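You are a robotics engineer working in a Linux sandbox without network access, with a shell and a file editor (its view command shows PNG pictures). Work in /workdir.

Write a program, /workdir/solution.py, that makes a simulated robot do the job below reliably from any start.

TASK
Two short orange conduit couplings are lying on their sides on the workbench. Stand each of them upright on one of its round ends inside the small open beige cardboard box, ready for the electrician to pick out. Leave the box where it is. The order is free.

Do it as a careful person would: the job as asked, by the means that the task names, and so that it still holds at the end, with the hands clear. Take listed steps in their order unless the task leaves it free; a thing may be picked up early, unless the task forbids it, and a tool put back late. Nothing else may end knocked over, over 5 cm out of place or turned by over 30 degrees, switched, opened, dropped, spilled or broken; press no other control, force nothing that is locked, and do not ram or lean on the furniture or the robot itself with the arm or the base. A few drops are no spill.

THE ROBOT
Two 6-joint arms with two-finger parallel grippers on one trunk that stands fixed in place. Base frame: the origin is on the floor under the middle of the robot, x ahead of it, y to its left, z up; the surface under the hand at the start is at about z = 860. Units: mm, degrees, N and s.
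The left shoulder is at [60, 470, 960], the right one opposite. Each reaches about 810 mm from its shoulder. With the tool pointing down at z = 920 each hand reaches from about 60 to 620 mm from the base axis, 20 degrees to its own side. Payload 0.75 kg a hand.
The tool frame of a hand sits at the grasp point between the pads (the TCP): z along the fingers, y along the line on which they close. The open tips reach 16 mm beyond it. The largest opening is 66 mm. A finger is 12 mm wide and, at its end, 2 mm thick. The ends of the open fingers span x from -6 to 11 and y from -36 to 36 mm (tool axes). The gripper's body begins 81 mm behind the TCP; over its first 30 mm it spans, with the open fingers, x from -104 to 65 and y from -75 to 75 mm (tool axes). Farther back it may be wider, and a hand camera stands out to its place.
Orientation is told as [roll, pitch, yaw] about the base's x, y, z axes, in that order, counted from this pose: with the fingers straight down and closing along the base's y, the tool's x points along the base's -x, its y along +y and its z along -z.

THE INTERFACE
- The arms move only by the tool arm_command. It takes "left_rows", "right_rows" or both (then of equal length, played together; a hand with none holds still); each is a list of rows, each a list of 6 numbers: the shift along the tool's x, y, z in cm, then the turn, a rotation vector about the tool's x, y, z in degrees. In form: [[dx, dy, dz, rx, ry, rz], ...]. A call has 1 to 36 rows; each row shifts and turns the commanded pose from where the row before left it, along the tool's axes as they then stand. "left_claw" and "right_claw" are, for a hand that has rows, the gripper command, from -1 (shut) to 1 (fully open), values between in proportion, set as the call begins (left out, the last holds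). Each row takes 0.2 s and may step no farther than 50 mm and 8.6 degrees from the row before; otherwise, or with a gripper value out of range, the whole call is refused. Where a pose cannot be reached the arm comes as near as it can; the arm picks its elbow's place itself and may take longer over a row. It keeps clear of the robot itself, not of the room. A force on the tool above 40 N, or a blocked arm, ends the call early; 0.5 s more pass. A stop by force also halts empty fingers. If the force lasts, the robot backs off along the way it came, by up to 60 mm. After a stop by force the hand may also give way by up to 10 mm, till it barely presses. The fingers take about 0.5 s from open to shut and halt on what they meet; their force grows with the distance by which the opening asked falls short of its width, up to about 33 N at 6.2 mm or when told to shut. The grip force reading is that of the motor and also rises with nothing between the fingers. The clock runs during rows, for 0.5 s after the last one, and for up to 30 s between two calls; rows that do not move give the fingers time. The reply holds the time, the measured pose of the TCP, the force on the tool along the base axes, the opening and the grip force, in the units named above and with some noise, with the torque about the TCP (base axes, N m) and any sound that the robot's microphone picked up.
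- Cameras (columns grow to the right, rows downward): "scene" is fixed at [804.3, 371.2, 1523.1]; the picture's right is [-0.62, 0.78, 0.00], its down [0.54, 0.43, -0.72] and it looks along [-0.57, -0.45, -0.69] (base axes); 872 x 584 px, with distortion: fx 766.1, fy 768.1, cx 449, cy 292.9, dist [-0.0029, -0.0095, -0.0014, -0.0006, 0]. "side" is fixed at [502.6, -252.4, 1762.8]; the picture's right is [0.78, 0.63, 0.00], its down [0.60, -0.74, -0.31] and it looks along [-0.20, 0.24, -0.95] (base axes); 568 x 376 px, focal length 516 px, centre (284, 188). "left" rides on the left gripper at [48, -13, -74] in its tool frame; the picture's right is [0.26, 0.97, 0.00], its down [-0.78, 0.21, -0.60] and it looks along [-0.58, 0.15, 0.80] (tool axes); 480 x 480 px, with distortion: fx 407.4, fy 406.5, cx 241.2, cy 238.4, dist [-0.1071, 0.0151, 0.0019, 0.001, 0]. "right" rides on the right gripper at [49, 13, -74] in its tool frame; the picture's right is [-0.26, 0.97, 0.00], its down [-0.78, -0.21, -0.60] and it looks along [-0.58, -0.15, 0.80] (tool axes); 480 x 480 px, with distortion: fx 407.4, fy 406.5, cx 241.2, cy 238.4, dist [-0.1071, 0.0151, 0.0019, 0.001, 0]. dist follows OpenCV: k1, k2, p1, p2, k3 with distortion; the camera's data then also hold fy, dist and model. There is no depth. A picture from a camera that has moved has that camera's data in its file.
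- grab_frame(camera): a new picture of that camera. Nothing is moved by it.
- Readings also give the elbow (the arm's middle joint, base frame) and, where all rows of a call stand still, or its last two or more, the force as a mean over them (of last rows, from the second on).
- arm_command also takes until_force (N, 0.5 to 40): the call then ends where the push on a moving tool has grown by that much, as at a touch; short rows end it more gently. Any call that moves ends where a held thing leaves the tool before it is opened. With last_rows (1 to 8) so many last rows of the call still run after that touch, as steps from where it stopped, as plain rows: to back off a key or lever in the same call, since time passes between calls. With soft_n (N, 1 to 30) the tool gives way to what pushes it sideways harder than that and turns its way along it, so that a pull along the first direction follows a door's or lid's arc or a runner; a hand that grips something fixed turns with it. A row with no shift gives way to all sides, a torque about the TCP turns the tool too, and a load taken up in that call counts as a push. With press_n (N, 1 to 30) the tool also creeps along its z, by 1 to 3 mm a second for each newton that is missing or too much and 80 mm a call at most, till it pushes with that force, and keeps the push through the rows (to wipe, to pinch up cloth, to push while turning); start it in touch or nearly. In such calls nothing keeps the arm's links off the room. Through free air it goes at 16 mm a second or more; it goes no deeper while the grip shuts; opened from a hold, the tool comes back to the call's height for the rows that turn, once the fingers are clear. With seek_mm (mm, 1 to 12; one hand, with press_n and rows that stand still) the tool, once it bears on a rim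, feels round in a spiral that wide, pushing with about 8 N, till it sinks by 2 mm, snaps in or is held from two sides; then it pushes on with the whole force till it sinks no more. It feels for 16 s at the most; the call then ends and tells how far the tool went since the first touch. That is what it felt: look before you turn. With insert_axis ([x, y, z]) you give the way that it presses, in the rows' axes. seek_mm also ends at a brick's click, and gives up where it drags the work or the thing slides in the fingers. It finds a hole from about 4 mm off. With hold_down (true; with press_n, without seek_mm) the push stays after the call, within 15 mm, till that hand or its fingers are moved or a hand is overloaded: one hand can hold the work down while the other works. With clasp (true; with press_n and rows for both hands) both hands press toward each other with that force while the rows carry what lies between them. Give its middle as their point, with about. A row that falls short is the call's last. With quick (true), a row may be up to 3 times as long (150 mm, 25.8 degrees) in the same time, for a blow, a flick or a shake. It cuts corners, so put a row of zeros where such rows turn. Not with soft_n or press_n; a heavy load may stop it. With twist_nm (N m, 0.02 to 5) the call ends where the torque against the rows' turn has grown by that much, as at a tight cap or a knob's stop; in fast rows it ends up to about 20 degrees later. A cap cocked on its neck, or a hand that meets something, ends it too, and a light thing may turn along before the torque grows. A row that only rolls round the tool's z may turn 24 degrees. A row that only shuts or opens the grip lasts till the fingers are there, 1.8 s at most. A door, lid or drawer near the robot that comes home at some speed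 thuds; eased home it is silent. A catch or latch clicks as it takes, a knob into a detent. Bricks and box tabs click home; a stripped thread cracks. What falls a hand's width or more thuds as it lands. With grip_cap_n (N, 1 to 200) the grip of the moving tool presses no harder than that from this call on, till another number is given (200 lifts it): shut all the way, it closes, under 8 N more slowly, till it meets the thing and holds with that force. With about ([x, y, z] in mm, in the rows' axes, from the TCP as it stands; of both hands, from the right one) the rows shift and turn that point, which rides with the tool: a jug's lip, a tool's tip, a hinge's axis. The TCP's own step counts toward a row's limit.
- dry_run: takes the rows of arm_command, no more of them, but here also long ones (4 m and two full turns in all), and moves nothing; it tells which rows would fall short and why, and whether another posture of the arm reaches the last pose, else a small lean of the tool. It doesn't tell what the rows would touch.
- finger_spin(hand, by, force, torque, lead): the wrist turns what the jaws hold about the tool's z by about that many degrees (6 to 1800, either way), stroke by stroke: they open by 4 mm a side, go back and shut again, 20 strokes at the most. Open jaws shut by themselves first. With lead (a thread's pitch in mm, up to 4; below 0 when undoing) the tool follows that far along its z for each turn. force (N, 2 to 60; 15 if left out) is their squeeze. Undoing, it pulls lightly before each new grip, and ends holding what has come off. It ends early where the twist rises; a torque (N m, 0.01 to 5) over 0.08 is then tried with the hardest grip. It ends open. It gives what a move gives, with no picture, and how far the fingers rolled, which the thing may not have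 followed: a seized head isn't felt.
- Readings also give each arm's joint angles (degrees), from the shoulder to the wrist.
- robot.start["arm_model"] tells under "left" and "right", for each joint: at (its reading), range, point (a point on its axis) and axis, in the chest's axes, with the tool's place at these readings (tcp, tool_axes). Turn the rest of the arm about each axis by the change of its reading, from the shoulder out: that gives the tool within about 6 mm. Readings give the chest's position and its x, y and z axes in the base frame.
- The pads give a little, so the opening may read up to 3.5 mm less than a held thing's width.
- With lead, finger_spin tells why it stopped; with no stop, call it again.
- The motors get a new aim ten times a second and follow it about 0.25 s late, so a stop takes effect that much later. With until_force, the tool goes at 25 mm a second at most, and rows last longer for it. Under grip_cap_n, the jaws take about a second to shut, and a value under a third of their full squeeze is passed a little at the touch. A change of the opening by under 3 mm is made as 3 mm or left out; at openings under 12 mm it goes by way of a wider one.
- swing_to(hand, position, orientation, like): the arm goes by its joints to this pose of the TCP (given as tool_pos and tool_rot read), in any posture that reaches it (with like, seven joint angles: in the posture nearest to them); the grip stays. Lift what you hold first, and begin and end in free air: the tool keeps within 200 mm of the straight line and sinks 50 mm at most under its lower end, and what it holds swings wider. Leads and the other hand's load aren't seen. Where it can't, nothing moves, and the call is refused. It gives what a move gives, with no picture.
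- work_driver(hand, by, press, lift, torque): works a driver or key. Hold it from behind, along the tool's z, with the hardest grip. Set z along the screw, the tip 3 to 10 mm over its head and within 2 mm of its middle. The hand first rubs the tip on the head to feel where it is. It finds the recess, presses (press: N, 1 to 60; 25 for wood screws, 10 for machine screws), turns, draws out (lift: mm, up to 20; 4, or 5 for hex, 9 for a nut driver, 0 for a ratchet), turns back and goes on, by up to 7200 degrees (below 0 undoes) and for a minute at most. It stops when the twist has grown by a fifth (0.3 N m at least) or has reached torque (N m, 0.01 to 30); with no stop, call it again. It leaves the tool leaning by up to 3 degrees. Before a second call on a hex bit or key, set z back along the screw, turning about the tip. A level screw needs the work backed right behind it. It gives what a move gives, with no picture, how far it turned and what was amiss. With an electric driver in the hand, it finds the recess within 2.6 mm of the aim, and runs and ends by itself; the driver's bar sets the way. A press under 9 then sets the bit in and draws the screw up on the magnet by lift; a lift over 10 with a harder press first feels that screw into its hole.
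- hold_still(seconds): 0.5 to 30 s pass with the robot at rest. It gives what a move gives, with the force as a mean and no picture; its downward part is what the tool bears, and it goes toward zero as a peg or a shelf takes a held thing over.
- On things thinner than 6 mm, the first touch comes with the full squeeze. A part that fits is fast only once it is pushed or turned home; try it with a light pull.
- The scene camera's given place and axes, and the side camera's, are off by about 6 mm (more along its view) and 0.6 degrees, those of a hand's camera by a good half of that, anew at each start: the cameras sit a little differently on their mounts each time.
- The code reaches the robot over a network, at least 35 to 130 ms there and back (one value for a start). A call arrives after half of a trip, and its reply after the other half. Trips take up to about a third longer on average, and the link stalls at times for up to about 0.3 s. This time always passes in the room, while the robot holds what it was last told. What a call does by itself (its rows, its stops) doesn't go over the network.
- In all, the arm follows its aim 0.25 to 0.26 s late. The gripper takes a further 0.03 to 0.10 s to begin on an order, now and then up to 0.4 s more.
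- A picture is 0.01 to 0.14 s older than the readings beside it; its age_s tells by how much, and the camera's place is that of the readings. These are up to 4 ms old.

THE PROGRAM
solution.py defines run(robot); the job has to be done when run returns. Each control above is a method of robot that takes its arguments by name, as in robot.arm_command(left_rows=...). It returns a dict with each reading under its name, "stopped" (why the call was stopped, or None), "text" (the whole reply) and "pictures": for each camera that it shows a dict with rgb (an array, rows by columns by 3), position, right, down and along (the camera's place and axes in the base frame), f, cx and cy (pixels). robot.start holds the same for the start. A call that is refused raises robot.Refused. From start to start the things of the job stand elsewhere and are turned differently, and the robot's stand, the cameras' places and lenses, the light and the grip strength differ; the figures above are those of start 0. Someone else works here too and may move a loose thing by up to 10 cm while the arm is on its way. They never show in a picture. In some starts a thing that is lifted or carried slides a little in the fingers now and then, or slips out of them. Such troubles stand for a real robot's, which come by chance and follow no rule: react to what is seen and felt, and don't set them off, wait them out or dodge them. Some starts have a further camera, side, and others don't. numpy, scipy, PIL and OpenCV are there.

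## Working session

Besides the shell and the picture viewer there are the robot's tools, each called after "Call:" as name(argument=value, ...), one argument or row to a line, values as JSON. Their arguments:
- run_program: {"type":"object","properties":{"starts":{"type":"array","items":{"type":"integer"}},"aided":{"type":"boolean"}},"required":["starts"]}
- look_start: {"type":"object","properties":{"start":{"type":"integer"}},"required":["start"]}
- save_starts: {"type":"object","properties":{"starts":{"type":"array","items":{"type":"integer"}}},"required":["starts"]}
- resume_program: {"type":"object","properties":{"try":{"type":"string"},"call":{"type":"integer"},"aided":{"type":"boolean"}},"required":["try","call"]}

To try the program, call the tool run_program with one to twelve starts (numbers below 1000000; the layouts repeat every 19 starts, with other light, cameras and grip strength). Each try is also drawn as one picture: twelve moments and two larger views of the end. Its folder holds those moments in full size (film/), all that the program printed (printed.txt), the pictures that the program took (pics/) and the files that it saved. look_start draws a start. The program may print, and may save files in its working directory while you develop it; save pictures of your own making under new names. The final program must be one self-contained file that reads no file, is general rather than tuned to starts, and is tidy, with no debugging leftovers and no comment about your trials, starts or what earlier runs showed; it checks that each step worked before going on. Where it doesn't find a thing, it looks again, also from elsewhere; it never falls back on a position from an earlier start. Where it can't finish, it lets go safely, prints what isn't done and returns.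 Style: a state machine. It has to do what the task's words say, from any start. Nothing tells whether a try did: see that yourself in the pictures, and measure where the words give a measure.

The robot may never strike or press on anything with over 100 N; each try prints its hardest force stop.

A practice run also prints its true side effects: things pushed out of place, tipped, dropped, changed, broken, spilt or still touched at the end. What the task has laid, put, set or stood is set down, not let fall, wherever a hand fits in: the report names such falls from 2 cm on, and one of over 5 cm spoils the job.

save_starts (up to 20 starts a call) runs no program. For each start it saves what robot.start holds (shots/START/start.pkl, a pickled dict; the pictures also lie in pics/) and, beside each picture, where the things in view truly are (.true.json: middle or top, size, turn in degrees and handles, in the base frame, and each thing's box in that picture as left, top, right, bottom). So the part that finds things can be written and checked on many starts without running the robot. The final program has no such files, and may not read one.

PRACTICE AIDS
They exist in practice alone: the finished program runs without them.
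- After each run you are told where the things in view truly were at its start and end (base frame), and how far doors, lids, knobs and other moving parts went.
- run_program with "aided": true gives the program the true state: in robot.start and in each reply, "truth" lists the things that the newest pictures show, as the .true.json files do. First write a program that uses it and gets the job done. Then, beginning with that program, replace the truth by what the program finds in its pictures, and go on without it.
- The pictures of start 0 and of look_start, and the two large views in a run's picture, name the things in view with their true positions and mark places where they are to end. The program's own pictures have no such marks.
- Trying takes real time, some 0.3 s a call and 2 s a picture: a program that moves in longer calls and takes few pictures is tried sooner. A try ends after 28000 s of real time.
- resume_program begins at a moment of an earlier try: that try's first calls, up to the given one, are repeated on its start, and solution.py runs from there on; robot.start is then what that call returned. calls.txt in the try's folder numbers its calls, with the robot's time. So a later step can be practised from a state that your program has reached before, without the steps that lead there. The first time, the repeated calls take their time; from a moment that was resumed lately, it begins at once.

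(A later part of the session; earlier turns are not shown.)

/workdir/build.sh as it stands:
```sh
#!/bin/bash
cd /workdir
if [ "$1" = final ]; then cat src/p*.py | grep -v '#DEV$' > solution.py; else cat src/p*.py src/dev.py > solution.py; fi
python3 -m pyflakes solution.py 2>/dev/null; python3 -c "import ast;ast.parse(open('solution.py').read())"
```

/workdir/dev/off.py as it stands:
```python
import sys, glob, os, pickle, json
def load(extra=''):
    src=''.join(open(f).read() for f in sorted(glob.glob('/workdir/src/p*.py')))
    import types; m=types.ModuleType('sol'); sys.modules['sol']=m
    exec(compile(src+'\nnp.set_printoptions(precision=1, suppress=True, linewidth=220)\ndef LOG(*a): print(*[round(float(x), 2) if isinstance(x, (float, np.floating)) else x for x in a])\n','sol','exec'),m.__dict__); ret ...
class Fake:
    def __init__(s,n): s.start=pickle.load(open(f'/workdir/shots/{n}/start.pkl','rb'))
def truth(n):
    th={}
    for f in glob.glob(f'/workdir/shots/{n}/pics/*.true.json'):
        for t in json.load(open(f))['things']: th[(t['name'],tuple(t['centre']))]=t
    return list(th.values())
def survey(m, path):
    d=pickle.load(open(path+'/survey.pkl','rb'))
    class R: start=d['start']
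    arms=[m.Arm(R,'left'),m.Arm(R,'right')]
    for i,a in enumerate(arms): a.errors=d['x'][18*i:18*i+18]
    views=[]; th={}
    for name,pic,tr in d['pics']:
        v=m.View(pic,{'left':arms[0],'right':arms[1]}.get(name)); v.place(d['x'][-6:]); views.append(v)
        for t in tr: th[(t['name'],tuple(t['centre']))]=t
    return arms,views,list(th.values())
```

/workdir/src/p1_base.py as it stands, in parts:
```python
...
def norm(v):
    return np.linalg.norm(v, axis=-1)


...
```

```bash
cd /workdir && ./build.sh && cat src/p4_things.py src/p5_couplings.py
```

```text
# --------------------------------------------------------------------- things

@dataclass
class Box:
    xy: np.ndarray
    yaw: float
    evidence: float = 0.0       # how well the pictures bear out this place, from 0 to 1

    @property
    def sure(self):
        return self.evidence > 0.52

    @property
    def centre(self):
        return np.append(self.xy, BENCH_Z + BOX_SIZE[2] / 2)

    def near(self, other):
        return norm(self.xy - other.xy) < 4 and abs((self.yaw - other.yaw + 90) % 180 - 90) < 5

    def local(self, points):
        return (points - np.append(self.xy, BENCH_Z)) @ turn(2, self.yaw)

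    def world(self, points):
        return points @ turn(2, self.yaw).T + np.append(self.xy, BENCH_Z)

    def corners(self, half, height):
        signs = np.array([[1, 1], [-1, 1], [-1, -1], [1, -1]])
        return self.world(np.column_stack([signs * half, np.full(4, height)]))

    def contains(self, point):
        return bool((abs(self.local(point)[:2]) < BOX_INNER).all())

    def distance(self, points):
        """Distance from points to the box as a solid block."""
        local = self.local(points)
        over = abs(local[..., :2]) - BOX_INNER - BOX_WALL
        return solid_distance(solid_distance(over[..., 0], over[..., 1]), local[..., 2] - BOX_SIZE[2])

    def room_inside(self, points):
        """Distance from points to the box as a pit whose edge is the rim."""
        local = self.local(points)
        return solid_distance((BOX_INNER - abs(local[..., :2])).min(-1), local[..., 2] - BOX_SIZE[2])

    def hides(self, eye, points):
        """Whether a wall stands between the eye and each point."""
        eye, end = self.local(eye), self.local(points)
        rise = np.maximum(BOX_SIZE[2] - end[:, 2:], 0) / np.maximum(eye[2] - end[:, 2:], 1e-3)
        start, way = end[:, :2], (eye - end)[:, :2] * np.minimum(rise, 1)
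        within = (abs(start) < BOX_INNER).all(1) & (abs(start + way) < BOX_INNER).all(1)
        way = np.where(abs(way) < 1e-6, 1e-6, way)
        cuts = (np.array([-1, 1])[:, None, None] * (BOX_INNER + BOX_WALL) - start) / way
        crosses = np.maximum(cuts.min(0).max(1), 0) < np.minimum(cuts.max(0).min(1), 1)
        return crosses & ~within & (end[:, 2] < BOX_SIZE[2])


@dataclass
class Coupling:
    centre: np.ndarray
    axis: np.ndarray

    @property
    def upright(self):
        return abs(self.axis[2]) > 0.97

    def rings(self, stations, radius, count):
        """Circles of points round the axis."""
        angle, along = combinations(np.arange(count) * 2 * np.pi / count, stations)
        local = np.column_stack([radius * np.cos(angle), radius * np.sin(angle), along])
        return self.centre + local @ frame_along(self.axis, UP).T

    def rims(self):
        return self.rings([-LENGTH / 2, LENGTH / 2], RADIUS + 0.3, 24)

    def filling(self):
        return self.rings(np.linspace(-0.45, 0.45, 6) * LENGTH, 0.88 * RADIUS, 8)

    def distance(self, points):
        along = (points - self.centre) @ self.axis
        across = norm(points - self.centre - along[..., None] * self.axis)
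        return solid_distance(across - RADIUS, abs(along) - LENGTH / 2)

    def near(self, other):
        return norm(self.centre - other.centre) < 3.5 and norm(np.cross(self.axis, other.axis)) < 0.09

    def moved(self, p, R):
        return Coupling(p + R @ self.centre, R @ self.axis)

    def seen_from(self, p, R):
        return Coupling((self.centre - p) @ R, self.axis @ R)


def solid_distance(a, b):
    """Distance to the solid in which both of two signed distances are negative."""
    return np.hypot(np.maximum(a, 0), np.maximum(b, 0)) + np.minimum(np.maximum(a, b), 0)


def lying(x, y, yaw, level=BENCH_Z):
    return Coupling(np.array([x, y, level + RADIUS]), turn(2, yaw)[:, 0])


def standing(x, y, level=BENCH_Z):
    return Coupling(np.array([x, y, level + LENGTH / 2]), UP)


# ------------------------------------------------------------ finding the box

def search_box(views):
    """The place where the box's light rim round its darker inside shows best."""
    grid = Grid(1.5, WORK_AREA)
    points = grid.points(RIM_Z)
    slopes, seen = np.zeros(grid.x.shape + (2,), np.float32), np.zeros(grid.x.shape, np.float32)
    for view in views:
        grey = blurred(view.sample(view.grey, points), 0.7)
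        card = cv2.erode((view.sample(view.wood, points) > 0.5).astype(np.uint8), np.ones((3, 3)))
        slope = np.stack(np.gradient(grey), -1)
        slopes += slope * (card / np.hypot(norm(slope), 0.05))[..., None]
        seen += card
    slopes /= np.maximum(seen, 1 + 0.15 * (len(views) - 1))[..., None]
    half = BOX_INNER / grid.step
    best = (-1.0, None)
    for yaw in np.arange(0, 180, 4.0):
        axes = turn(2, yaw)[:2, :2].T
        sides = []
        for k in (0, 1):
            across = (slopes @ axes[k]).astype(np.float32)
            for sign in (-1, 1):
                line = (sign * half[k] * axes[k]
                        + np.linspace(-0.92, 0.92, 14)[:, None] * half[1 - k] * axes[1 - k])
                sides.append(sign * shifted_mean(across, np.rint(line).astype(int)))
        score = rim_score(np.array(sides))
        cell = np.unravel_index(score.argmax(), score.shape)
        if score[cell] > best[0]:
            best = (score[cell], Box(grid.place(cell), yaw))
    return best[1]


def shifted_mean(image, shifts):
    pad = abs(shifts).max()
    padded, (rows, columns) = np.pad(image, pad), image.shape
    return sum(padded[i:i + rows, j:j + columns] for i, j in shifts + pad) / len(shifts)


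def rim_score(sides):
    return 0.6 * sides.mean(0) + 0.4 * sides.min(0)


def rim_edges(box, views):
    """For each side, how strongly the rim's inner edge shows, and how much of it is in view."""
    along = np.linspace(-0.9, 0.9, 20)
    normals = np.array([[1, 0], [-1, 0], [0, 1], [0, -1]])[:, None]
    edge = (normals + along[:, None] * normals[..., ::-1]) * BOX_INNER
    strength, count = np.zeros(4), np.zeros(4)
    for view in views:
        grey, card = [], 1
        for offset in (-1.2, 1.2):
            points = box.world(np.dstack([edge + offset * normals, np.full((4, 20), BOX_SIZE[2])]))
            grey.append(view.sample(view.grey, points))
            card = card * view.sample(view.wood, points)
        rise = grey[1] - grey[0]
        strength += (card * rise / np.hypot(rise, 0.25)).sum(1)
        count += card.sum(1)
    return strength / np.maximum(count, 8 * min(len(views), 4)), count / (20 * len(views))


def refine_box(box, views):
    """The best fit near this one."""
    def cost(x):
        return -rim_edges(Box(x[:2], x[2]), views)[0].mean()

    offsets = np.column_stack(combinations([-2, 0, 2], [-2, 0, 2], [-2, 0, 2]))
    fit = descend(cost, min(np.append(box.xy, box.yaw) + offsets, key=cost), 1.0)
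    return Box(fit.x[:2], fit.x[2], -fit.fun)


def find_box(views, last=None):
    """The likeliest place of the box; where it was last seen it gets the benefit of the doubt."""
    fits = [refine_box(last, views)] if last else []
    if not fits or fits[0].evidence < 0.5:
        fits.append(refine_box(search_box(views), views))
    LOG('    box', *[(fit, fit.evidence) for fit in fits])  #DEV
    for fit in fits:
        fit.evidence += 0.15 * bool(last and last.near(fit))
    return max(fits, key=lambda fit: fit.evidence)


# ------------------------------------------------------- finding the couplings

def silhouette(view, coupling):
    return cv2.convexHull(view.project(coupling.rims()).astype(np.float32))[:, 0]


def beyond(polygon, pixels):
    """Signed distance of pixels from a convex polygon, positive outside."""
    edges = np.roll(polygon, -1, 0) - polygon
    normals = edges[:, ::-1] * [1, -1] / np.maximum(norm(edges), 1e-6)[:, None]
    return (pixels @ normals.T - (polygon * normals).sum(1)).max(1)


def mm_per_pixel(view, point):
    return max((point - view.t) @ view.R[:, 2], 30.0) / view.focal[0]


def covered(view, couplings, margin):
    """Mask of the picture's parts that these couplings take up."""
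    mask = np.zeros(view.grey.shape, np.uint8)
    for coupling in couplings:
        if view.faces(coupling.centre, -40):
            polygon = np.rint(silhouette(view, coupling)).astype(np.int32)
            cv2.fillConvexPoly(mask, polygon, 1)
            cv2.polylines(mask, [polygon], True, 1,
                          int(2 * margin / mm_per_pixel(view, coupling.centre)) + 3)
    return mask > 0


def outline(view, coupling, box, others):
    """The edge of the orange round a coupling, and which of its points nothing can be hiding."""
    contours, _ = cv2.findContours(view.orange.astype(np.uint8), cv2.RETR_EXTERNAL,
                                   cv2.CHAIN_APPROX_NONE)
    pixels = np.vstack([np.zeros((0, 2), int)] + [c[:, 0] for c in contours if len(c) > 12])
    near = covered(view, [coupling], 7.0) & ~covered(view, others, 1.0)
    near &= ~ndimage.binary_dilation(view.fingers, iterations=2)
    pixels = pixels[near[pixels[:, 1], pixels[:, 0]]]
    pixels = pixels[::len(pixels) // 70 + 1]
    if len(pixels) < 10:
        return None
    light = np.pad(view.grey[1:-1, 1:-1] > DARK, 1).astype(np.uint8) | view.orange
    light[[0, -1]] = light[:, [0, -1]] = 0
    clear = cv2.erode(light, np.ones((7, 7)))[pixels[:, 1], pixels[:, 0]] > 0
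    if box:
        depth = (coupling.centre - view.t) @ view.R[:, 2]
        points = view.t + view.rays(pixels) @ view.R.T * depth
        clear &= ~box.hides(view.t, points - 6 * UP)
    return pixels, clear


def fit_coupling(make, start, views, box=None, others=(), spread=None):
    """Fit make(x) to the orange outlines; returns the coupling and what is left of the misfit."""
    x = start = np.array(start, float)
    for softness in (3.0, 1.0):
        edges = [(view, outline(view, make(x), box, others)) for view in views
                 if view.faces(make(x).centre, -40)]
        edges = [(view, *edge) for view, edge in edges if edge]
        if not edges:
            return make(x), np.inf

        def misfit(x):
            coupling, parts = make(x), []
            for view, pixels, clear in edges:
                scale = mm_per_pixel(view, coupling.centre)
                off = (beyond(silhouette(view, coupling), pixels) + EDGE_PIXELS) * scale
                loss = np.log1p((off / softness / np.hypot(0.7 * scale, 0.45)) ** 2)
                parts.append(np.sign(off) * np.sqrt(loss * np.where(clear | (off > 0), 1, 0.08)))
            return np.concatenate(parts + ([] if spread is None else [(x - start) / spread]))

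        step = least_squares(lambda d: misfit(x + d - 100), np.full(len(x), 100.0),
                             diff_step=1e-3, xtol=1e-4, ftol=1e-3, max_nfev=25)
        x = x + step.x - 100
    return make(x), np.mean(step.fun ** 2)


def fit_resting(coupling, views, box, others):
    """Fit a coupling that lies or stands on the bench or on the floor of the box."""
    level = FLOOR_Z if box and box.contains(coupling.centre) else BENCH_Z
    if coupling.upright:
        return fit_coupling(lambda x: standing(*x, level), coupling.centre[:2], views, box, others)
    return fit_coupling(lambda x: lying(*x, level), [*coupling.centre[:2], heading(coupling.axis)],
                        views, box, others)


def fit_free(coupling, views, box, others):
    """Fit a coupling that may lean on something."""
    across = frame_along(coupling.axis, UP)[:, :2]
    return fit_coupling(lambda x: Coupling(x[:3], from_vector(across @ x[3:]) @ coupling.axis),
                        [*coupling.centre, 0, 0], views, box, others, spread=[8, 8, 8, 20, 20])


def fit_outlines(coupling, views, box, others):
    """The pose that explains the outlines best; one that seems to stand may lie after all."""
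    guesses = [lying(*coupling.centre[:2], yaw) for yaw in range(0, 180, 45) if coupling.upright]
    resting, misfit = min((fit_resting(guess, views, box, others) for guess in [coupling] + guesses),
                          key=lambda fit: fit[1])
    leaning, least = fit_free(resting, views, box, others)
    LOG('  fit', resting, misfit, leaning, least)  #DEV
    return leaning if least < 0.6 * misfit - 0.1 else resting


def fit_mouth(near, views, box):
    """The standing coupling whose light rim round its dark bore shows near a place, if any."""
    level = FLOOR_Z if box and box.contains(near) else BENCH_Z
    best = standing(*near[:2], level)
    for reach, step in ((12, 1.0), (1, 0.25)):
        across = np.arange(-reach, reach + step, step)
        shifts = np.column_stack(combinations(across, across, [-2, 0, 2]))[:, None]
        rim, bore = (best.rings([LENGTH / 2], RADIUS - inset, 24) + shifts for inset in (0.9, 3.1))
        contrasts = []
        for view in views:
            rise = view.sample(view.log[..., 0], rim) - view.sample(view.log[..., 0], bore)
            contrasts.append((view.sample(view.orange, rim) * rise / np.hypot(rise, 0.2)).mean(1))
        k = np.maximum(contrasts, 0).sum(0).argmax()
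        best = standing(*(best.centre + shifts[k, 0])[:2], level)
    contrasts = np.array(contrasts)[:, k]
    LOG('    mouth', best, shifts[k, 0, 2], np.round(100 * contrasts).astype(int))  #DEV
    return best if (contrasts > 0.45).sum() >= 2 else None


def edge_contrast(view, redness, coupling, band):
    """How much redder the picture is just inside a coupling's outline than just outside."""
    polygon = silhouette(view, coupling)
    edges = np.roll(polygon, -1, 0) - polygon
    ends = np.cumsum(norm(edges))
    along = np.linspace(0, ends[-1], 80, endpoint=False)
    k = np.searchsorted(ends, along, side="right")
    ways = edges[k] / norm(edges[k])[:, None]
    pixels = polygon[k] + edges[k] + ways * (along - ends[k])[:, None]
    offsets = (np.array([-band, band]) - EDGE_PIXELS)[:, None, None] * ways[:, ::-1] * [1, -1]
    inside, outside = cv2.remap(redness, (pixels + offsets).astype(np.float32), None,
                                cv2.INTER_LINEAR)
    return np.mean((inside - outside) / np.hypot(inside - outside, 0.2))


def fit_held(grasp, view):
    """Where the coupling now sits between the fingers, from the hand's own camera."""
    sight = (grasp.centre - view.arm.mount[0]) * [1, 0, 1]
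    axes = frame_along(sight / norm(sight), [1.0, 0.0, 0.0])
    spread = np.array([5, 1.5, 4, 2, 7, 2])     # likely shifts and turns
    pose = view.arm.pose(view.q)

    def slid(x):
        shift, swing = np.split(x * spread, 2)
        return Coupling(grasp.centre + axes @ shift, from_vector(swing) @ grasp.axis)

    def cost(x):
        return (0.06 * np.log1p(x ** 2).sum()
                - edge_contrast(view, redness, slid(x).moved(*pose), band))

    starts = np.column_stack(combinations(np.arange(-3, 3.1, 0.5), [0], [-1.5, 0, 1.5], [0],
                                          range(-4, 5), [0]))
    for band in (10, 4, 2):
        redness = blurred(view.log[..., 0] - view.log[..., 1], band / 3)
        fit = descend(cost, min(starts, key=cost), 0.4)
        starts = [fit.x, np.zeros(6)]
    LOG('    grasp', fit.x * spread, -fit.fun)  #DEV
    return centred(slid(fit.x), grasp)


def colour_shares(points, view, box, taken):
    """For sets of points, the shares that look orange and that plainly do not."""
    bare = view.sample(view.wood & ~taken, points)
    if box:
        bare = bare * ~box.hides(view.t, points.reshape(-1, 3)).reshape(bare.shape)
    return view.sample(view.orange & ~taken, points).mean(1), bare.mean(1)


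def is_seen(coupling, views, box, others=()):
    """Whether the pictures bear out a coupling at this place."""
    shares = np.array([colour_shares(coupling.filling()[None], view, box,
                                     covered(view, others, 0.0)) for view in views])
    orange, bare = shares[..., 0].T
    LOG('    seen', np.round(orange * 100).astype(int), np.round(bare * 100).astype(int))  #DEV
    return orange.max() > 0.3 and bare.sum() < 0.12 * orange.sum()


def sightings(coupling, views):
    return sum(view.sample(view.orange, coupling.filling()[None]).mean() > 0.25 for view in views)


def is_gone(coupling, views, box):
    """Whether any picture shows bare bench where the coupling should be."""
    points = coupling.filling()[None]
    LOG('    gone?', [np.round(colour_shares(points, view, box, np.False_), 2).ravel().tolist() for view in views])  #DEV
    return any(colour_shares(points, view, box, np.False_)[1][0] > 0.15 for view in views)


def find_couplings(views, box, count=COUPLINGS):
    """Up to so many couplings that the pictures show, most distinct first."""
    grid = Grid(3.0, WORK_AREA)
    found, tried = [], []
    shapes = [standing(0, 0)] + [lying(0, 0, yaw) for yaw in range(0, 180, 15)]
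    shifts = np.column_stack(combinations(range(-24, 25, 4), range(-24, 25, 4), [0]))
    for _ in range(count + 3):
        taken = [covered(view, tried, 2.0) for view in views]
        votes = sum(view.sample(view.orange & ~mask, grid.points(BENCH_Z + height))
                    for view, mask in zip(views, taken) for height in (12, 24, 38))
        votes = blurred(votes, 2.5)
        if len(found) == count or votes.max() < 0.8:
            break
        places = np.append(grid.place(np.unravel_index(votes.argmax(), votes.shape)), 0) + shifts
        points = np.vstack([shape.filling() + places[:, None] for shape in shapes])
        shares = [colour_shares(points, view, box, mask) for view, mask in zip(views, taken)
                  if view.faces(places.mean(0) + BENCH_Z * UP, -150)]
        score = sum(orange - 1.5 * bare for orange, bare in shares)
        shape, place = divmod(score.argmax(), len(places))
        guess = shapes[shape].moved(places[place], np.eye(3))
        guess = fit_resting(guess, views, box, found)[0]
        tried.append(guess)
        if is_seen(guess, views, box, found) or is_seen(fit_free(guess, views, box, found)[0],
                                                        views, box, found):
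            found.append(guess)
    for i, coupling in enumerate(found):
        found[i] = (fit_mouth(coupling.centre, views, box)
                    or fit_outlines(coupling, views, box, found[:i] + found[i + 1:]))
    return found
```

```bash
cd /workdir && cat src/p3_view.py src/p6_bench.py; grep -v "settle \|seen\|  fit\|mouth\|gone?\|grasp\|    box\|   low" runs/016_start913/log.txt | cut -c1-190 | sed -n '/INJECT/,$p' | head -70
```

```text
# -------------------------------------------------------------------- cameras

class View:
    """A picture with the lens and pose of its camera."""

    def __init__(self, picture, arm=None):
        self.rgb = np.asarray(picture["rgb"])
        self.focal = np.array([picture["f"], picture.get("fy", picture["f"])], float)
        self.centre = np.array([picture["cx"], picture["cy"]], float)
        self.dist = np.array(picture.get("dist", np.zeros(5)), float)
        u, _, v = np.linalg.svd(np.array([picture[k] for k in ("right", "down", "along")]).T)
        self.t, self.R = np.array(picture["position"], float), u @ v
        self.told = self.t, self.R
        self.arm = arm
        self.q = arm.joints_of_view(self) if arm else None
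        self.fingers = self.finger_mask()
        self.log = np.log(blurred(self.rgb, 0.7) + 6)
        self.grey = self.log.mean(2)
        self.wood, self.orange = self.colours()

    def place(self, error=None):
        """Put the camera where the calibration says it is."""
        if self.arm:
            self.t, self.R = self.arm.camera(*self.arm.pose(self.q))
        else:
            self.t, self.R = self.told[0] + error[:3], from_vector(error[3:]) @ self.told[1]

    def project(self, points):
        """Pixels of points; far outside the picture for those not in front of it."""
        c = (points - self.t) @ self.R
        depth = np.maximum(c[..., 2], 1e-3)
        x, y = c[..., 0] / depth, c[..., 1] / depth
        r = np.minimum(x * x + y * y, 2.0)
        k1, k2, p1, p2, k3 = self.dist
        gain = 1 + r * (k1 + r * (k2 + r * k3))
        near = r < 2.0
        u = x * gain + near * (2 * p1 * x * y + p2 * (r + 2 * x * x))
        v = y * gain + near * (2 * p2 * x * y + p1 * (r + 2 * y * y))
        return np.clip(np.stack([u, v], -1) * self.focal + self.centre, -9999, 9999)

    def faces(self, point, border=0):
        """Whether a point falls in the picture, so many pixels from its border."""
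        pixel = self.project(point)
        return bool(((pixel > border) & (pixel < np.array(self.grey.shape[::-1]) - border)).all())

    def is_steep(self, points, sine=0.4):
        """Whether the camera looks down on points rather than across them."""
        return self.t[2] - points[..., 2] > sine * norm(points - self.t)

    def rays(self, pixels):
        """Lines of sight in the camera's own axes."""
        flat = ((np.asarray(pixels, float) - self.centre) / self.focal).reshape(-1, 1, 2)
        flat = cv2.undistortPoints(flat, np.eye(3), self.dist).reshape(-1, 2)
        return np.column_stack([flat, np.ones(len(flat))])

    def on_level(self, pixels, z):
        d = self.rays(pixels) @ self.R.T
        return self.t + d * ((z - self.t[2]) / np.minimum(d[:, 2], -1e-3))[:, None]

    def sample(self, image, points, outside=0):
        """Values of an image at a two-dimensional array of points in the room."""
        pixels = self.project(points).astype(np.float32)
        return cv2.remap(image.astype(np.float32), pixels, None, cv2.INTER_LINEAR,
                         borderValue=(outside,) * 3)

    def finger_mask(self):
        """Where a hand's camera may see its own fingers."""
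        mask = np.zeros(self.rgb.shape[:2], np.uint8)
        if self.arm:
            p, R = self.arm.nominal(self.q)
            for finger in finger_points(self.arm.width):
                points = p + finger @ R.T
                pixels = self.project(points[(points - self.t) @ self.R[:, 2] > 10])
                cv2.fillConvexPoly(mask, cv2.convexHull(pixels.astype(np.int32)), 1)
        return cv2.dilate(mask, np.ones((25, 25))) > 0

    def window(self, hidden):
        """The line of sight, in the camera's axes, farthest from the fingers and a hidden part."""
        room = ndimage.distance_transform_edt(np.pad(~(self.fingers | hidden), 1))[1:-1, 1:-1]
        ray = self.rays(np.unravel_index(room.argmax(), room.shape)[::-1])[0]
        return ray / norm(ray)

    def colours(self):
        """Masks of wood or cardboard and of orange, judged against the bench's own hue."""
        red = self.log[..., 0] - self.log[..., 1]
        yellow = self.log[..., 1] - self.log[..., 2]
        warm = (red > 0.02) & (red < 0.5) & (yellow > 0.17) & (yellow < 0.65) & (self.grey > 4.2)
        hue = (np.median(red[warm]), np.median(yellow[warm])) if warm.sum() > 2000 else (0.2, 0.33)
        red, yellow = red - hue[0], yellow - hue[1]
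        wood = (abs(red) < 0.13) & (yellow > -0.15) & (yellow < 0.33) & (self.grey > 3.6)
        orange = (red > 0.27) & (yellow > -0.1) & (self.log[..., 0] > 4.0)
        return (wood & ~(self.fingers & (self.grey < 4.45)),
                orange & ~(self.fingers & (self.log[..., 0] < 4.5)))


class Grid:
    """Square cells over the bench; rows run along x and columns along y."""

    def __init__(self, step, area=BENCH_AREA):
        self.step, self.origin = step, np.array([area[0], area[2]])
        self.x, self.y = np.meshgrid(np.arange(area[0], area[1], step),
                                     np.arange(area[2], area[3], step), indexing="ij")

    def points(self, z):
        return np.stack([self.x, self.y, np.full(self.x.shape, float(z))], -1)

    def place(self, cells):
        return self.origin + self.step * np.asarray(cells)


# ---------------------------------------------------------------- calibration

def grain_features(view):
    """Distinct spots of wood grain: places on the bench, descriptors, lines of sight."""
    grid = Grid(0.8)
    points = grid.points(BENCH_Z)
    usable = (view.sample(view.wood, points) > 0.9) & view.is_steep(points, 0.38)
    usable = cv2.erode(usable.astype(np.uint8), np.ones((11, 11)))
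    if usable.sum() < 3000:
        return None
    left, top, width, height = cv2.boundingRect(usable)
    window = np.s_[top:top + height, left:left + width]
    grey = view.sample(view.grey, points[window])
    grain = blurred(grey, 0.8) - blurred(grey, 7)
    grain = np.clip(128 + 900 * grain, 0, 255).astype(np.uint8)
    detector = cv2.SIFT_create(contrastThreshold=0.02, enable_precise_upscale=True)
    keys = sorted(detector.detect(grain, usable[window]), key=lambda k: -k.response)[:1500]
    keys = list({key.pt: key for key in keys}.values())
    if len(keys) < 20:
        return None
    for key in keys:
        key.angle = 0
    keys, descriptors = detector.compute(grain, keys)
    xy = grid.place(np.array([key.pt[::-1] for key in keys]) + (top, left))
    spots = np.column_stack([xy, np.full(len(xy), BENCH_Z)])
    return xy, descriptors, view.rays(view.project(spots))


def match_grain(first, second):
    """Lines of sight to the same spots of the bench in two views."""
    pairs = [(a.queryIdx, a.trainIdx)
             for a, b in cv2.BFMatcher().knnMatch(first[1], second[1], k=2)
             if a.distance < 0.8 * b.distance]
    pairs = np.array(pairs, int).reshape(-1, 2)
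    pairs = pairs[norm(first[0][pairs[:, 0]] - second[0][pairs[:, 1]]) < 90]
    if len(pairs) < 12:
        return None
    _, good = cv2.findHomography(first[0][pairs[:, 0]], second[0][pairs[:, 1]], cv2.RANSAC, 1.2)
    if good is None or good.sum() < 12:
        return None
    pairs = pairs[good.ravel() > 0]
    pairs = pairs[::len(pairs) // 30 + 1]
    return first[2][pairs[:, 0]], second[2][pairs[:, 1]]


class Calibration:
    """Finds the errors of arms and cameras that make all views of the bench agree."""

    ARM_SPREAD = np.array([1.2, 0.6, 0.6, 2.5, 2.5, 2.5] + [2.0] * 3 + [0.4] * 3
                          + [2.5] * 3 + [0.3] * 3)
    SCENE_SPREAD = np.array([8.0] * 3 + [0.8] * 3)

    def __init__(self, arms):
        self.arms = arms
        self.scene_error = np.zeros(6)
        self.views, self.features, self.matches = [], [], []
        self.agreeing = np.zeros(0, int)

    def add(self, view):
        features = grain_features(view)
        for i, other in enumerate(self.features):
            rays = features and other and match_grain(features, other)
            if rays:
                self.matches.append((len(self.views), i) + rays)
        self.views.append(view)
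        self.features.append(features)

    def adopt(self, x):
        for i, arm in enumerate(self.arms):
            arm.errors = x[18 * i:18 * i + 18].copy()
        self.scene_error = x[-6:].copy()
        for view in self.views:
            view.place(self.scene_error)

    def solve(self):
        self.agreeing = np.zeros(len(self.views), int)
        if not self.matches:
            return
        i, j = (np.concatenate([[m[k]] * len(m[2]) for m in self.matches]) for k in (0, 1))
        a, b = (np.vstack([m[k] for m in self.matches]) for k in (2, 3))
        spread = np.concatenate([self.ARM_SPREAD] * len(self.arms) + [self.SCENE_SPREAD])

        def misses(x):
            self.adopt(x)
            t, R = np.array([v.t for v in self.views]), np.array([v.R for v in self.views])
            d = apply(R[i], a)
            spots = t[i] + d * ((BENCH_Z - t[i, 2]) / d[:, 2])[:, None]
            seen = apply(transposed(R[j]), spots - t[j])
            return (seen[:, :2] / seen[:, 2:] - b[:, :2]) * 400

        x = np.concatenate([arm.errors for arm in self.arms] + [self.scene_error])
        for scale in (30.0, 5.0, 1.5, 0.7, 0.7):
            weight = 1 / np.sqrt(1 + (norm(misses(x))[:, None] / scale) ** 2)
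            x = least_squares(lambda x: np.append(misses(x) * weight, x / spread), x,
                              x_scale=spread, method="lm", max_nfev=3 * len(x)).x
        good = norm(misses(x)) < 1.5
        self.agreeing = np.bincount(np.append(i[good], j[good]), minlength=len(self.views))
        LOG('calib', len(good), good.mean(), np.median(norm(misses(x))), self.agreeing, *[a.errors for a in self.arms], self.scene_error)  #DEV

    def trusted_views(self, arm=None):
        return [view for view, count in zip(self.views, self.agreeing)
                if count >= 25 and (arm is None or view.arm is arm)]


# ------------------------------------------------------------------ the bench

def grain_agreement(views, box, grid):
    """For each cell, how many views show wood, and how many of them show the same grain."""
    fine = Grid(grid.step / 3)
    points, masks, grains = fine.points(BENCH_Z), [], []
    corners = np.vstack([box.corners(BOX_INNER + BOX_WALL + 2, z) for z in (0, BOX_SIZE[2])])
    for view in views:
        mask = view.sample(view.wood, points) * view.is_steep(points)
        shadow = view.t + (corners - view.t) * (BENCH_Z - view.t[2]) / (corners - view.t)[:, 2:]
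        cells = (shadow[:, 1::-1] - fine.origin[::-1]) / fine.step
        cv2.fillConvexPoly(mask, cv2.convexHull(cells.astype(np.int32)), 0)
        mask = blurred(mask, 1.5) > 0.97
        grey = view.sample(view.grey, points) * mask
        sharp, soft = (blurred(grey, s) / (blurred(mask, s) + 1e-4) for s in (0.8, 3.0))
        grain = (sharp - soft) * mask
        masks.append(mask)
        grains.append(grain / np.sqrt(blurred(grain ** 2, 3) + 1e-5))
    total, agreeing = sum(grains), 0
    for grain, mask in zip(grains, masks):
        rest = total - grain
        power = blurred(grain ** 2, 4) * blurred(rest ** 2, 4)
        agreeing = agreeing + mask * (blurred(grain * rest, 4) > 0.45 * np.sqrt(power + 0.05))
    return sum(masks)[::3, ::3], agreeing[::3, ::3]


def within_edges(bare, watched, grid):
    """The cells inside every long straight line at which the bare wood is seen to end."""
    inside = np.ones(bare.shape, bool)
    for angle in np.radians(np.arange(0, 360, 1.5)):
        out = grid.x * np.cos(angle) + grid.y * np.sin(angle)
        edge = np.sort(out[bare])[:-20].max(initial=-np.inf)
        if (out[bare & watched] > edge - 12).sum() * grid.step ** 2 > 8 * 200:
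            inside &= out < edge - 6
    return inside


class Bench:
    """Height map of the other things on the bench, carved by every sight of bare wood."""

    STEP, TALLEST, WOODEN_HEIGHT = 4.0, 80.0, 36.0

    def __init__(self, views, box, couplings):
        self.grid = grid = Grid(self.STEP)
        floor = grid.points(BENCH_Z)
        wooden, agreeing = grain_agreement(views, box, grid)
        disputed = (wooden >= 3) & (agreeing <= 0.5 * wooden)
        plain = ndimage.binary_opening((agreeing >= 2) & ~disputed, np.ones((3, 3)))
        under = np.min([box.distance(floor)] + [c.distance(floor) for c in couplings], 0) < 13
        watched = sum(view.sample(~view.fingers, floor) * view.is_steep(floor) for view in views) > 1.9
        top = within_edges(plain, ndimage.binary_erosion(watched, iterations=5), grid)

        levels = np.arange(self.STEP / 2, self.TALLEST, self.STEP)
        voxels = np.vstack([grid.points(BENCH_Z + z) for z in levels])
        empty, witnesses = np.zeros(voxels.shape[:2], bool), 0
        for view in views:
            bare = ndimage.binary_opening(view.wood | covered(view, couplings, 1.0), np.ones((7, 7)))
            pixels = np.column_stack(combinations(*map(range, bare.shape))[::-1])
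            cells = (view.on_level(pixels, BENCH_Z)[:, :2] - grid.origin) / self.STEP
            expected = ndimage.map_coordinates(top, cells.T, order=0).reshape(bare.shape)
            verdict = view.sample(np.dstack([bare, expected & ~bare & ~view.fingers]), voxels) > 0.9
            empty |= verdict[..., 0]
            witnesses = witnesses + verdict[..., 1]
        solid = ~empty.reshape(len(levels), *top.shape)
        solid = np.logical_and.accumulate(solid) | solid & (witnesses.reshape(solid.shape) >= 2)
        solid[levels < self.WOODEN_HEIGHT] |= ndimage.binary_opening(disputed, np.ones((4, 4)))
        solid = np.logical_or.accumulate((solid & top & ~under)[::-1])[::-1]
        self.debug = wooden, agreeing, top, solid.sum(0) * self.STEP  #DEV
        solid = np.pad(solid, ((0, 6), (0, 0), (0, 0)))
        self.field = (ndimage.distance_transform_edt(~solid) - 0.5) * self.STEP
        free = ndimage.binary_closing(plain | under, iterations=3) & top & ~solid[0]
        self.room = ndimage.distance_transform_edt(free) * self.STEP

    def room_at(self, points):
        """How far the bare bench reaches round points."""
        cells = (points[:, :2] - self.grid.origin) / self.STEP
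        return ndimage.map_coordinates(self.room, cells.T, order=1)

    def distance(self, points):
        """Distance from points to the other things."""
        height = (points[..., 2] - BENCH_Z) / self.STEP - 0.5
        cells = np.moveaxis((points[..., :2] - self.grid.origin) / self.STEP, -1, 0)
        above = np.maximum(height - (len(self.field) - 1), 0) * self.STEP
        return ndimage.map_coordinates(self.field, [height, *cells], order=1, mode="nearest") + above


[188#91] INJECT drop c[440, 36, 890] y-5.0 t62 s[436, 14, 885] y59.0 t0 c[628, 116, 873] y150.0 t0
[188#91] STATE lost c[440, 36, 890] y-5.0 t62 s[436, 14, 885] y59.0 t0 c[628, 116, 873] y150.0 t0
[190#92] SETBACK a coupling slipped out of the fingers
[190#92] STATE locate c[440, 36, 890] y-5.0 t62 s[436, 14, 885] y59.0 t0 c[628, 116, 873] y150.0 t0
[198#98]   observe 3 B(439.0 16.5 60.2) C(629.8 119.9 873.0|-0.87 0.50 0.00) C(455.2 37.7 886.5|0.00 0.00 1.00) 2
[198#98] STATE choose c[440, 36, 890] y-5.0 t62 s[436, 14, 885] y59.0 t0 c[628, 116, 873] y150.0 t0
[198#98]   pick left -46 lie[630. 120.] tilt 44 op 46 cl [ 4 28 69 73] c 2.5 q [32. 41. 73. -3. 22.  5.]
[198#98] STATE reach c[440, 36, 890] y-5.0 t62 s[436, 14, 885] y59.0 t0 c[628, 116, 873] y150.0 t0
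[206#101] SETBACK things were moved
[206#101] STATE locate c[440, 36, 890] y-5.0 t62 s[436, 14, 885] y59.0 t0 c[628, 116, 873] y150.0 t0
[213#106]   observe 3 B(438.8 16.2 60.1) C(630.2 119.8 873.0|-0.87 0.50 0.00) C(438.2 49.6 877.0|0.34 0.94 0.00) 2
[213#106] STATE choose c[440, 36, 890] y-5.0 t62 s[436, 14, 885] y59.0 t0 c[628, 116, 873] y150.0 t0
[213#106]   pick left -46 lie[630. 120.] tilt 44 op 46 cl [ 4 28 68 75] c 2.5 q [32. 41. 73. -4. 22.  6.]
[213#106] STATE reach c[440, 36, 890] y-5.0 t62 s[436, 14, 885] y59.0 t0 c[628, 116, 873] y150.0 t0
[224#110] STATE take c[440, 36, 890] y-5.0 t62 s[436, 14, 885] y59.0 t0 c[628, 116, 873] y150.0 t0
[230#114]   gripped 25.5 C(-6.8 -1.2 15.7|0.72 0.00 -0.69)
[232#115] STATE carry c[440, 36, 890] y-5.0 t62 s[436, 14, 885] y59.0 t0 c[629, 118, 939] y149.0 t0
[232#116]   held 25.5 C(-6.8 -0.0 15.7|0.72 0.00 -0.69) C(-8.3 0.0 14.5|0.74 0.00 -0.67) C(631.1 122.1 939.8|-0.87 0.49 -0.02) c[440, 36, 890] y-5.0 t62 s[436, 14, 885] y59.0 t0 c[629, 118, 
[232#116]   place left -48 stand[552.  64.] tilt 48 op 46 cl [25 25 29 38] c 1.6 q [ 34.  37.  79.  47.  27. 119.]
[238#117] STATE aim c[440, 36, 890] y-5.0 t62 s[436, 14, 885] y59.0 t0 c[550, 62, 946] y174.0 t91
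[238#118]   held 25.5 C(-8.3 0.0 14.5|0.74 0.00 -0.67) C(-6.7 -0.0 12.6|0.72 0.00 -0.70) C(551.6 65.6 949.0|-0.01 0.02 1.00) c[440, 36, 890] y-5.0 t62 s[436, 14, 885] y59.0 t0 c[550, 62, 946
[238#119] STATE set_down c[440, 36, 890] y-5.0 t62 s[436, 14, 885] y59.0 t0 c[550, 62, 946] y174.0 t91
[246#126]   down c[440, 36, 890] y-5.0 t62 s[436, 14, 885] y59.0 t0 c[551, 59, 883] y-154.0 t90
[251#128] STATE locate c[440, 36, 890] y-5.0 t62 s[436, 14, 885] y59.0 t0 c[551, 59, 883] y-45.0 t90
[256#134]   observe 3 B(439.0 16.8 59.9) C(552.7 62.0 882.5|0.00 0.00 1.00) C(455.1 37.6 886.5|0.00 0.00 1.00) 2
[256#134] STATE choose c[440, 36, 890] y-5.0 t62 s[436, 14, 885] y59.0 t0 c[551, 59, 883] y-45.0 t90
[256#134]   pick left 26 stand[553.  62.] tilt 26 op 46 cl [28 79 18 31] c 1.6 q [40. 45. 53.  1. 56. -1.]
[256#134] STATE reach c[440, 36, 890] y-5.0 t62 s[436, 14, 885] y59.0 t0 c[551, 59, 883] y-45.0 t90
[264#137] SETBACK things were moved
[264#137] STATE locate c[440, 36, 890] y-5.0 t62 s[436, 14, 885] y59.0 t0 c[551, 59, 883] y-45.0 t90
[269#142]   observe 3 B(438.5 16.4 59.9) C(552.5 62.4 882.5|0.00 0.00 1.00) C(442.2 39.2 892.0|0.56 -0.04 0.82) 2
[269#142] STATE choose c[440, 36, 890] y-5.0 t62 s[436, 14, 885] y59.0 t0 c[551, 59, 883] y-45.0 t90
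[269#142]   pick left 36 stand[552.  62.] tilt 36 op 46 cl [28 65 16 28] c 1.9 q [40. 38. 69.  1. 36. -1.]
[269#142] STATE reach c[440, 36, 890] y-5.0 t62 s[436, 14, 885] y59.0 t0 c[551, 59, 883] y-45.0 t90
[278#146] STATE take c[440, 36, 890] y-5.0 t62 s[436, 14, 885] y59.0 t0 c[551, 59, 883] y-45.0 t90
[285#151]   gripped 25.9 C(10.4 -0.5 21.0|-0.58 0.00 -0.81)
[287#152] STATE carry c[440, 36, 890] y-5.0 t62 s[436, 14, 885] y59.0 t0 c[552, 59, 946] y-87.0 t90
[287#153]   held 25.9 C(10.4 -0.0 21.0|-0.58 0.00 -0.81) C(9.6 -0.0 21.6|-0.61 0.00 -0.79) C(554.2 62.6 945.5|0.03 -0.03 1.00) c[440, 36, 890] y-5.0 t62 s[436, 14, 885] y59.0 t0 c[552, 59, 9
[287#153]   place left 38 box[-15.  -8.] tilt 38 op 32 cl [31 65  1  4] c 1.3 q [ 41.  40.  66.  39.  59. -76.]
[291#154] STATE aim c[440, 36, 890] y-5.0 t62 s[436, 14, 885] y59.0 t0 c[437, -2, 951] y87.0 t92
[291#155]   held 25.9 C(9.6 -0.0 21.6|-0.61 0.00 -0.79) C(9.8 -0.0 21.3|-0.63 -0.00 -0.78) C(439.7 1.2 951.2|-0.01 -0.02 1.00) c[440, 36, 890] y-5.0 t62 s[436, 14, 885] y59.0 t0 c[437, -2, 9
[291#156] STATE set_down c[440, 36, 890] y-5.0 t62 s[436, 14, 885] y59.0 t0 c[437, -2, 951] y87.0 t92
[298#162]   down c[440, 36, 890] y-5.0 t62 s[436, 14, 885] y59.0 t0 c[437, -3, 887] y86.0 t93
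[302#164] STATE locate c[441, 36, 890] y-6.0 t61 s[437, 14, 885] y60.0 t0 c[437, -5, 886] y-111.0 t90
[306#168]   observe 2 B(439.1 16.1 60.3) C(438.9 -2.2 886.5|0.00 0.00 1.00) C(447.4 36.0 898.6|0.62 0.04 0.79) 2
[306#168] STATE choose c[441, 36, 890] y-6.0 t61 s[437, 14, 885] y60.0 t0 c[437, -5, 886] y-111.0 t90
[306#168]   pick left 56 box[21.  3.] tilt 18 op 31 cl [35 99 -4  1] c 5.2 q [ 53.  44.  53. -15.  74.  59.]
[306#168] STATE reach c[441, 36, 890] y-6.0 t61 s[437, 14, 885] y60.0 t0 c[437, -5, 886] y-111.0 t90
[315#172] STATE take c[441, 36, 890] y-6.0 t61 s[437, 14, 885] y60.0 t0 c[437, -5, 886] y-111.0 t90
[325#181]    settled [ 0.3 -1.2  3.9]
[330#184]   gripped 0.0 C(8.0 0.8 11.7|-0.83 -0.01 -0.56)
[334#186] SETBACK a coupling could not be gripped
[334#186] STATE locate c[458, 37, 877] y-29.0 t31 s[441, 20, 885] y61.0 t0 c[439, -6, 886] y-101.0 t90
[337#190]   observe 2 B(443.7 21.8 61.0) C(461.0 39.3 877.0|-0.88 0.47 0.00) C(441.3 -3.2 886.5|0.00 0.00 1.00) 2
[337#190] STATE choose c[458, 37, 877] y-29.0 t31 s[441, 20, 885] y61.0 t0 c[439, -6, 886] y-101.0 t90
[337#190] SETBACK no safe way to a coupling was found
[337#190] STATE map_bench c[458, 37, 877] y-29.0 t31 s[441, 20, 885] y61.0 t0 c[439, -6, 886] y-101.0 t90
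[337#190] STATE choose c[458, 37, 877] y-29.0 t31 s[441, 20, 885] y61.0 t0 c[439, -6, 886] y-101.0 t90
[337#190] SETBACK no safe way to a coupling was found
[337#190] STATE map_bench c[458, 37, 877] y-29.0 t31 s[441, 20, 885] y61.0 t0 c[439, -6, 886] y-101.0 t90
[337#190] STATE choose c[458, 37, 877] y-29.0 t31 s[441, 20, 885] y61.0 t0 c[439, -6, 886] y-101.0 t90
[337#190] SETBACK no safe way to a coupling was found
[337#190] STATE map_bench c[458, 37, 877] y-29.0 t31 s[441, 20, 885] y61.0 t0 c[439, -6, 886] y-101.0 t90
[337#190] STATE choose c[458, 37, 877] y-29.0 t31 s[441, 20, 885] y61.0 t0 c[439, -6, 886] y-101.0 t90
[337#190] SETBACK no safe way to a coupling was found
[337#190] STATE give_up c[458, 37, 877] y-29.0 t31 s[441, 20, 885] y61.0 t0 c[439, -6, 886] y-101.0 t90
[369#191] END real 535.61
```

```bash
cd /workdir && ls runs | tr '\n' ' '; cat > dev/t_moved.py <<'EOF'
import pickle, glob, numpy as np, collections
n=0
for f in sorted(glob.glob('runs/*/meta.pkl')):
    try: m=pickle.load(open(f,'rb'))
    except Exception as e: continue
    m=[x for x in m if isinstance(x,dict) and x.get('truth')]
    if not m: continue
    n+=1
    first={}; out={}
    for x in m:
        cnt=collections.Counter(t['name'] for t in x['truth'])
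        for t in x['truth']:
            if 'coupling' in t['name'] or 'centre' not in t: continue
            c=np.array(t['centre'],float)
            L=first.setdefault(t['name'],[])
            if not L: L.append(c); continue
            d=min(np.linalg.norm(c-l) for l in L)
            if d>6:
                if cnt[t['name']]>len(L): L.append(c)
                else: out.setdefault(t['name'],(x['n'],round(d)))
    # couplings in the first 30 calls
    cs=[np.array(t['centre']) for t in m[0]['truth'] if 'coupling' in t['name']]
    for x in m:
        if x['n']>40: break
        for t in x['truth']:
            if 'coupling' in t['name'] and len(cs)==2 and min(np.linalg.norm(np.array(t['centre'])-c) for c in cs)>4: out.setdefault('coupling early',x['n'])
    if out: print(f,out)
print(n,'aided runs')
EOF
python3 dev/t_moved.py; ls runs/012_start190
```

```text
003_start9 004_start4 004_start9 005_start9 006_start16 007_start12 007_start2 007_start5 008_start0 008_start12 008_start2 008_start5 008_start6 008_start8 009_start10 009_start5 010_start0 010_start1 010_start11 010_start12 010_start13 010_start2 010_start3 010_start4 010_start6 010_start7 010_start8 010_start9 011_start1003 011_start1008 011_start116 011_start128 011_start129 011_start130 011_start131 011_start132 011_start20015 011_start31111 012_start190 012_start229 012_start268 012_start307 012_start346 012_start385 012_start424 012_start463 012_start502 012_start541 012_start580 012_start619 013_start639 013_start678 013_start717 013_start756 013_start795 014_start834 014_start873 014_start913 015_start834 015_start873 016_start913 016_start954 016_start999 017_start954 runs/010_start6/meta.pkl {'battery pack': (35, 280)}
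runs/011_start20015/meta.pkl {'battery pack': (28, 251)}
runs/013_start639/meta.pkl {'battery pack': (153, 280)}
runs/013_start717/meta.pkl {'battery pack': (68, 280)}
runs/013_start795/meta.pkl {'small open box': (130, 14)}
runs/016_start913/meta.pkl {'small open box': (187, 8)}
runs/016_start954/meta.pkl {'small open box': (420, 6)}
runs/016_start999/meta.pkl {'battery pack': (125, 280)}
37 aided runs
calls.txt
film
film.png
forces.txt
log.txt
map.png
meta.pkl
pics
printed.txt
solution.py
world.pkl
```

```bash
cd /workdir && cat dev/t_h.py dev/t_o.py dev/t_all.py; cat dev/sb.sh; nproc
```

```text
import sys, pickle, glob, numpy as np, cv2
sys.path.insert(0,'/workdir/dev')
from off import *; from mont import mont
m=load()
def open_run(path):
    w=pickle.load(open(path+'/world.pkl','rb')); meta=pickle.load(open(path+'/meta.pkl','rb'))
    class R: start=w['start']
    arms={n:m.Arm(R,n) for n in ('left','right')}
    for a,e in zip(arms.values(),w['errors']): a.errors=e
    files=[f for f in sorted(glob.glob(path+'/pics/*.png')) if not f.split('/')[-1].startswith('000')]
    assert len(files)==len(meta),(len(files),len(meta))
    def view(n):
        i=[k for k,x in enumerate(meta) if x['n']==n][0]; x=meta[i]
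        pic=dict(x['pic'],rgb=cv2.imread(files[i])[...,::-1].copy())
        a=arms.get(x['camera'])
        if a: a.width=x['width']
        v=m.View(pic,a); v.place(w['scene']); v.truth=x['truth']; v.file=files[i]
        return v
    return arms,view,meta,w
if __name__=='__main__':
    arms,view,meta,w=open_run(sys.argv[1])
    ims=[]
    for n in map(int,sys.argv[2:]):
        v=view(n); im=v.rgb[...,::-1].copy()
        c,_=cv2.findContours(v.orange.astype(np.uint8),cv2.RETR_LIST,cv2.CHAIN_APPROX_NONE)
        cv2.drawContours(im,c,-1,(255,255,0),1); cv2.putText(im,str(n),(5,20),0,.6,(0,255,0),2)
        ims.append(im)
    mont(ims,'/workdir/pics/m.png',480,3)
# replay the observe steps of a run
import sys,re,time; sys.path.insert(0,'/workdir/dev')
from t_h import *
def f(c): return 'C(%.1f %.1f %.1f|%.2f %.2f %.2f)' % (*c.centre, *c.axis)
m.Coupling.__repr__=f
def observes(path):
    arms,view,meta,w=open_run(path)
    for l in open(path+'/log.txt'):
        if '  observe' in l:
            n=int(re.search(r'#(\d+)',l).group(1)); k=int(l.split()[2])
            b=re.search(r'B\((.*?)\)',l); b=b and list(map(float,b.group(1).split()))
            yield n,[view(x['n']) for x in meta if x['n']<=n][-k:], b and m.Box(np.array(b[:2]),b[2])
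if __name__=='__main__':
  for path in sys.argv[1:]:
    path,_,ns=path.partition(':')
    for n,views,box in observes(path):
        if ns and str(n) not in ns.split(','): continue
        print('==',n,[(t['centre'],t.get('tilt')) for t in views[0].truth if 'coupl' in t['name']])
        t=time.time(); print(m.find_couplings(views,box), round(time.time()-t,1))
# replay all observes and compare with the truth; print outliers only
import sys,re,time; sys.path.insert(0,'/workdir/dev')
from t_o import *
m.LOG=lambda *a:None
tot=bad=0
for path in sys.argv[1:]:
    try:
        for n,views,box in observes(path):
            th={tuple(t['centre']):t for v in views for t in (v.truth or []) if 'coupl' in t['name']}
            cs=m.find_couplings(views,box)
            for c in cs:
                tot+=1
                t=min(th.values(),key=lambda t:np.linalg.norm(np.array(t['centre'])-c.centre))
                d=c.centre-t['centre']; up=t['centre'][2]>880
                if np.linalg.norm(d[:2])>6.5 or up!=c.upright or abs(d[2])>2:
                    bad+=1; print(path,n,len(views),c,t['centre'],t.get('tilt'),m.sightings(c,views))
    except Exception as e: print(path,'ERR',repr(e))
print(tot,bad)
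for d in runs/$1_start*; do echo "== $d: $(grep -c '  pick' $d/log.txt) picks"; grep "SETBACK\|INJECT\|STOP\|REFUSED\|SOUND\|blocked\|CRASH\|doubt" $d/log.txt | cut -c1-130; done
2
```

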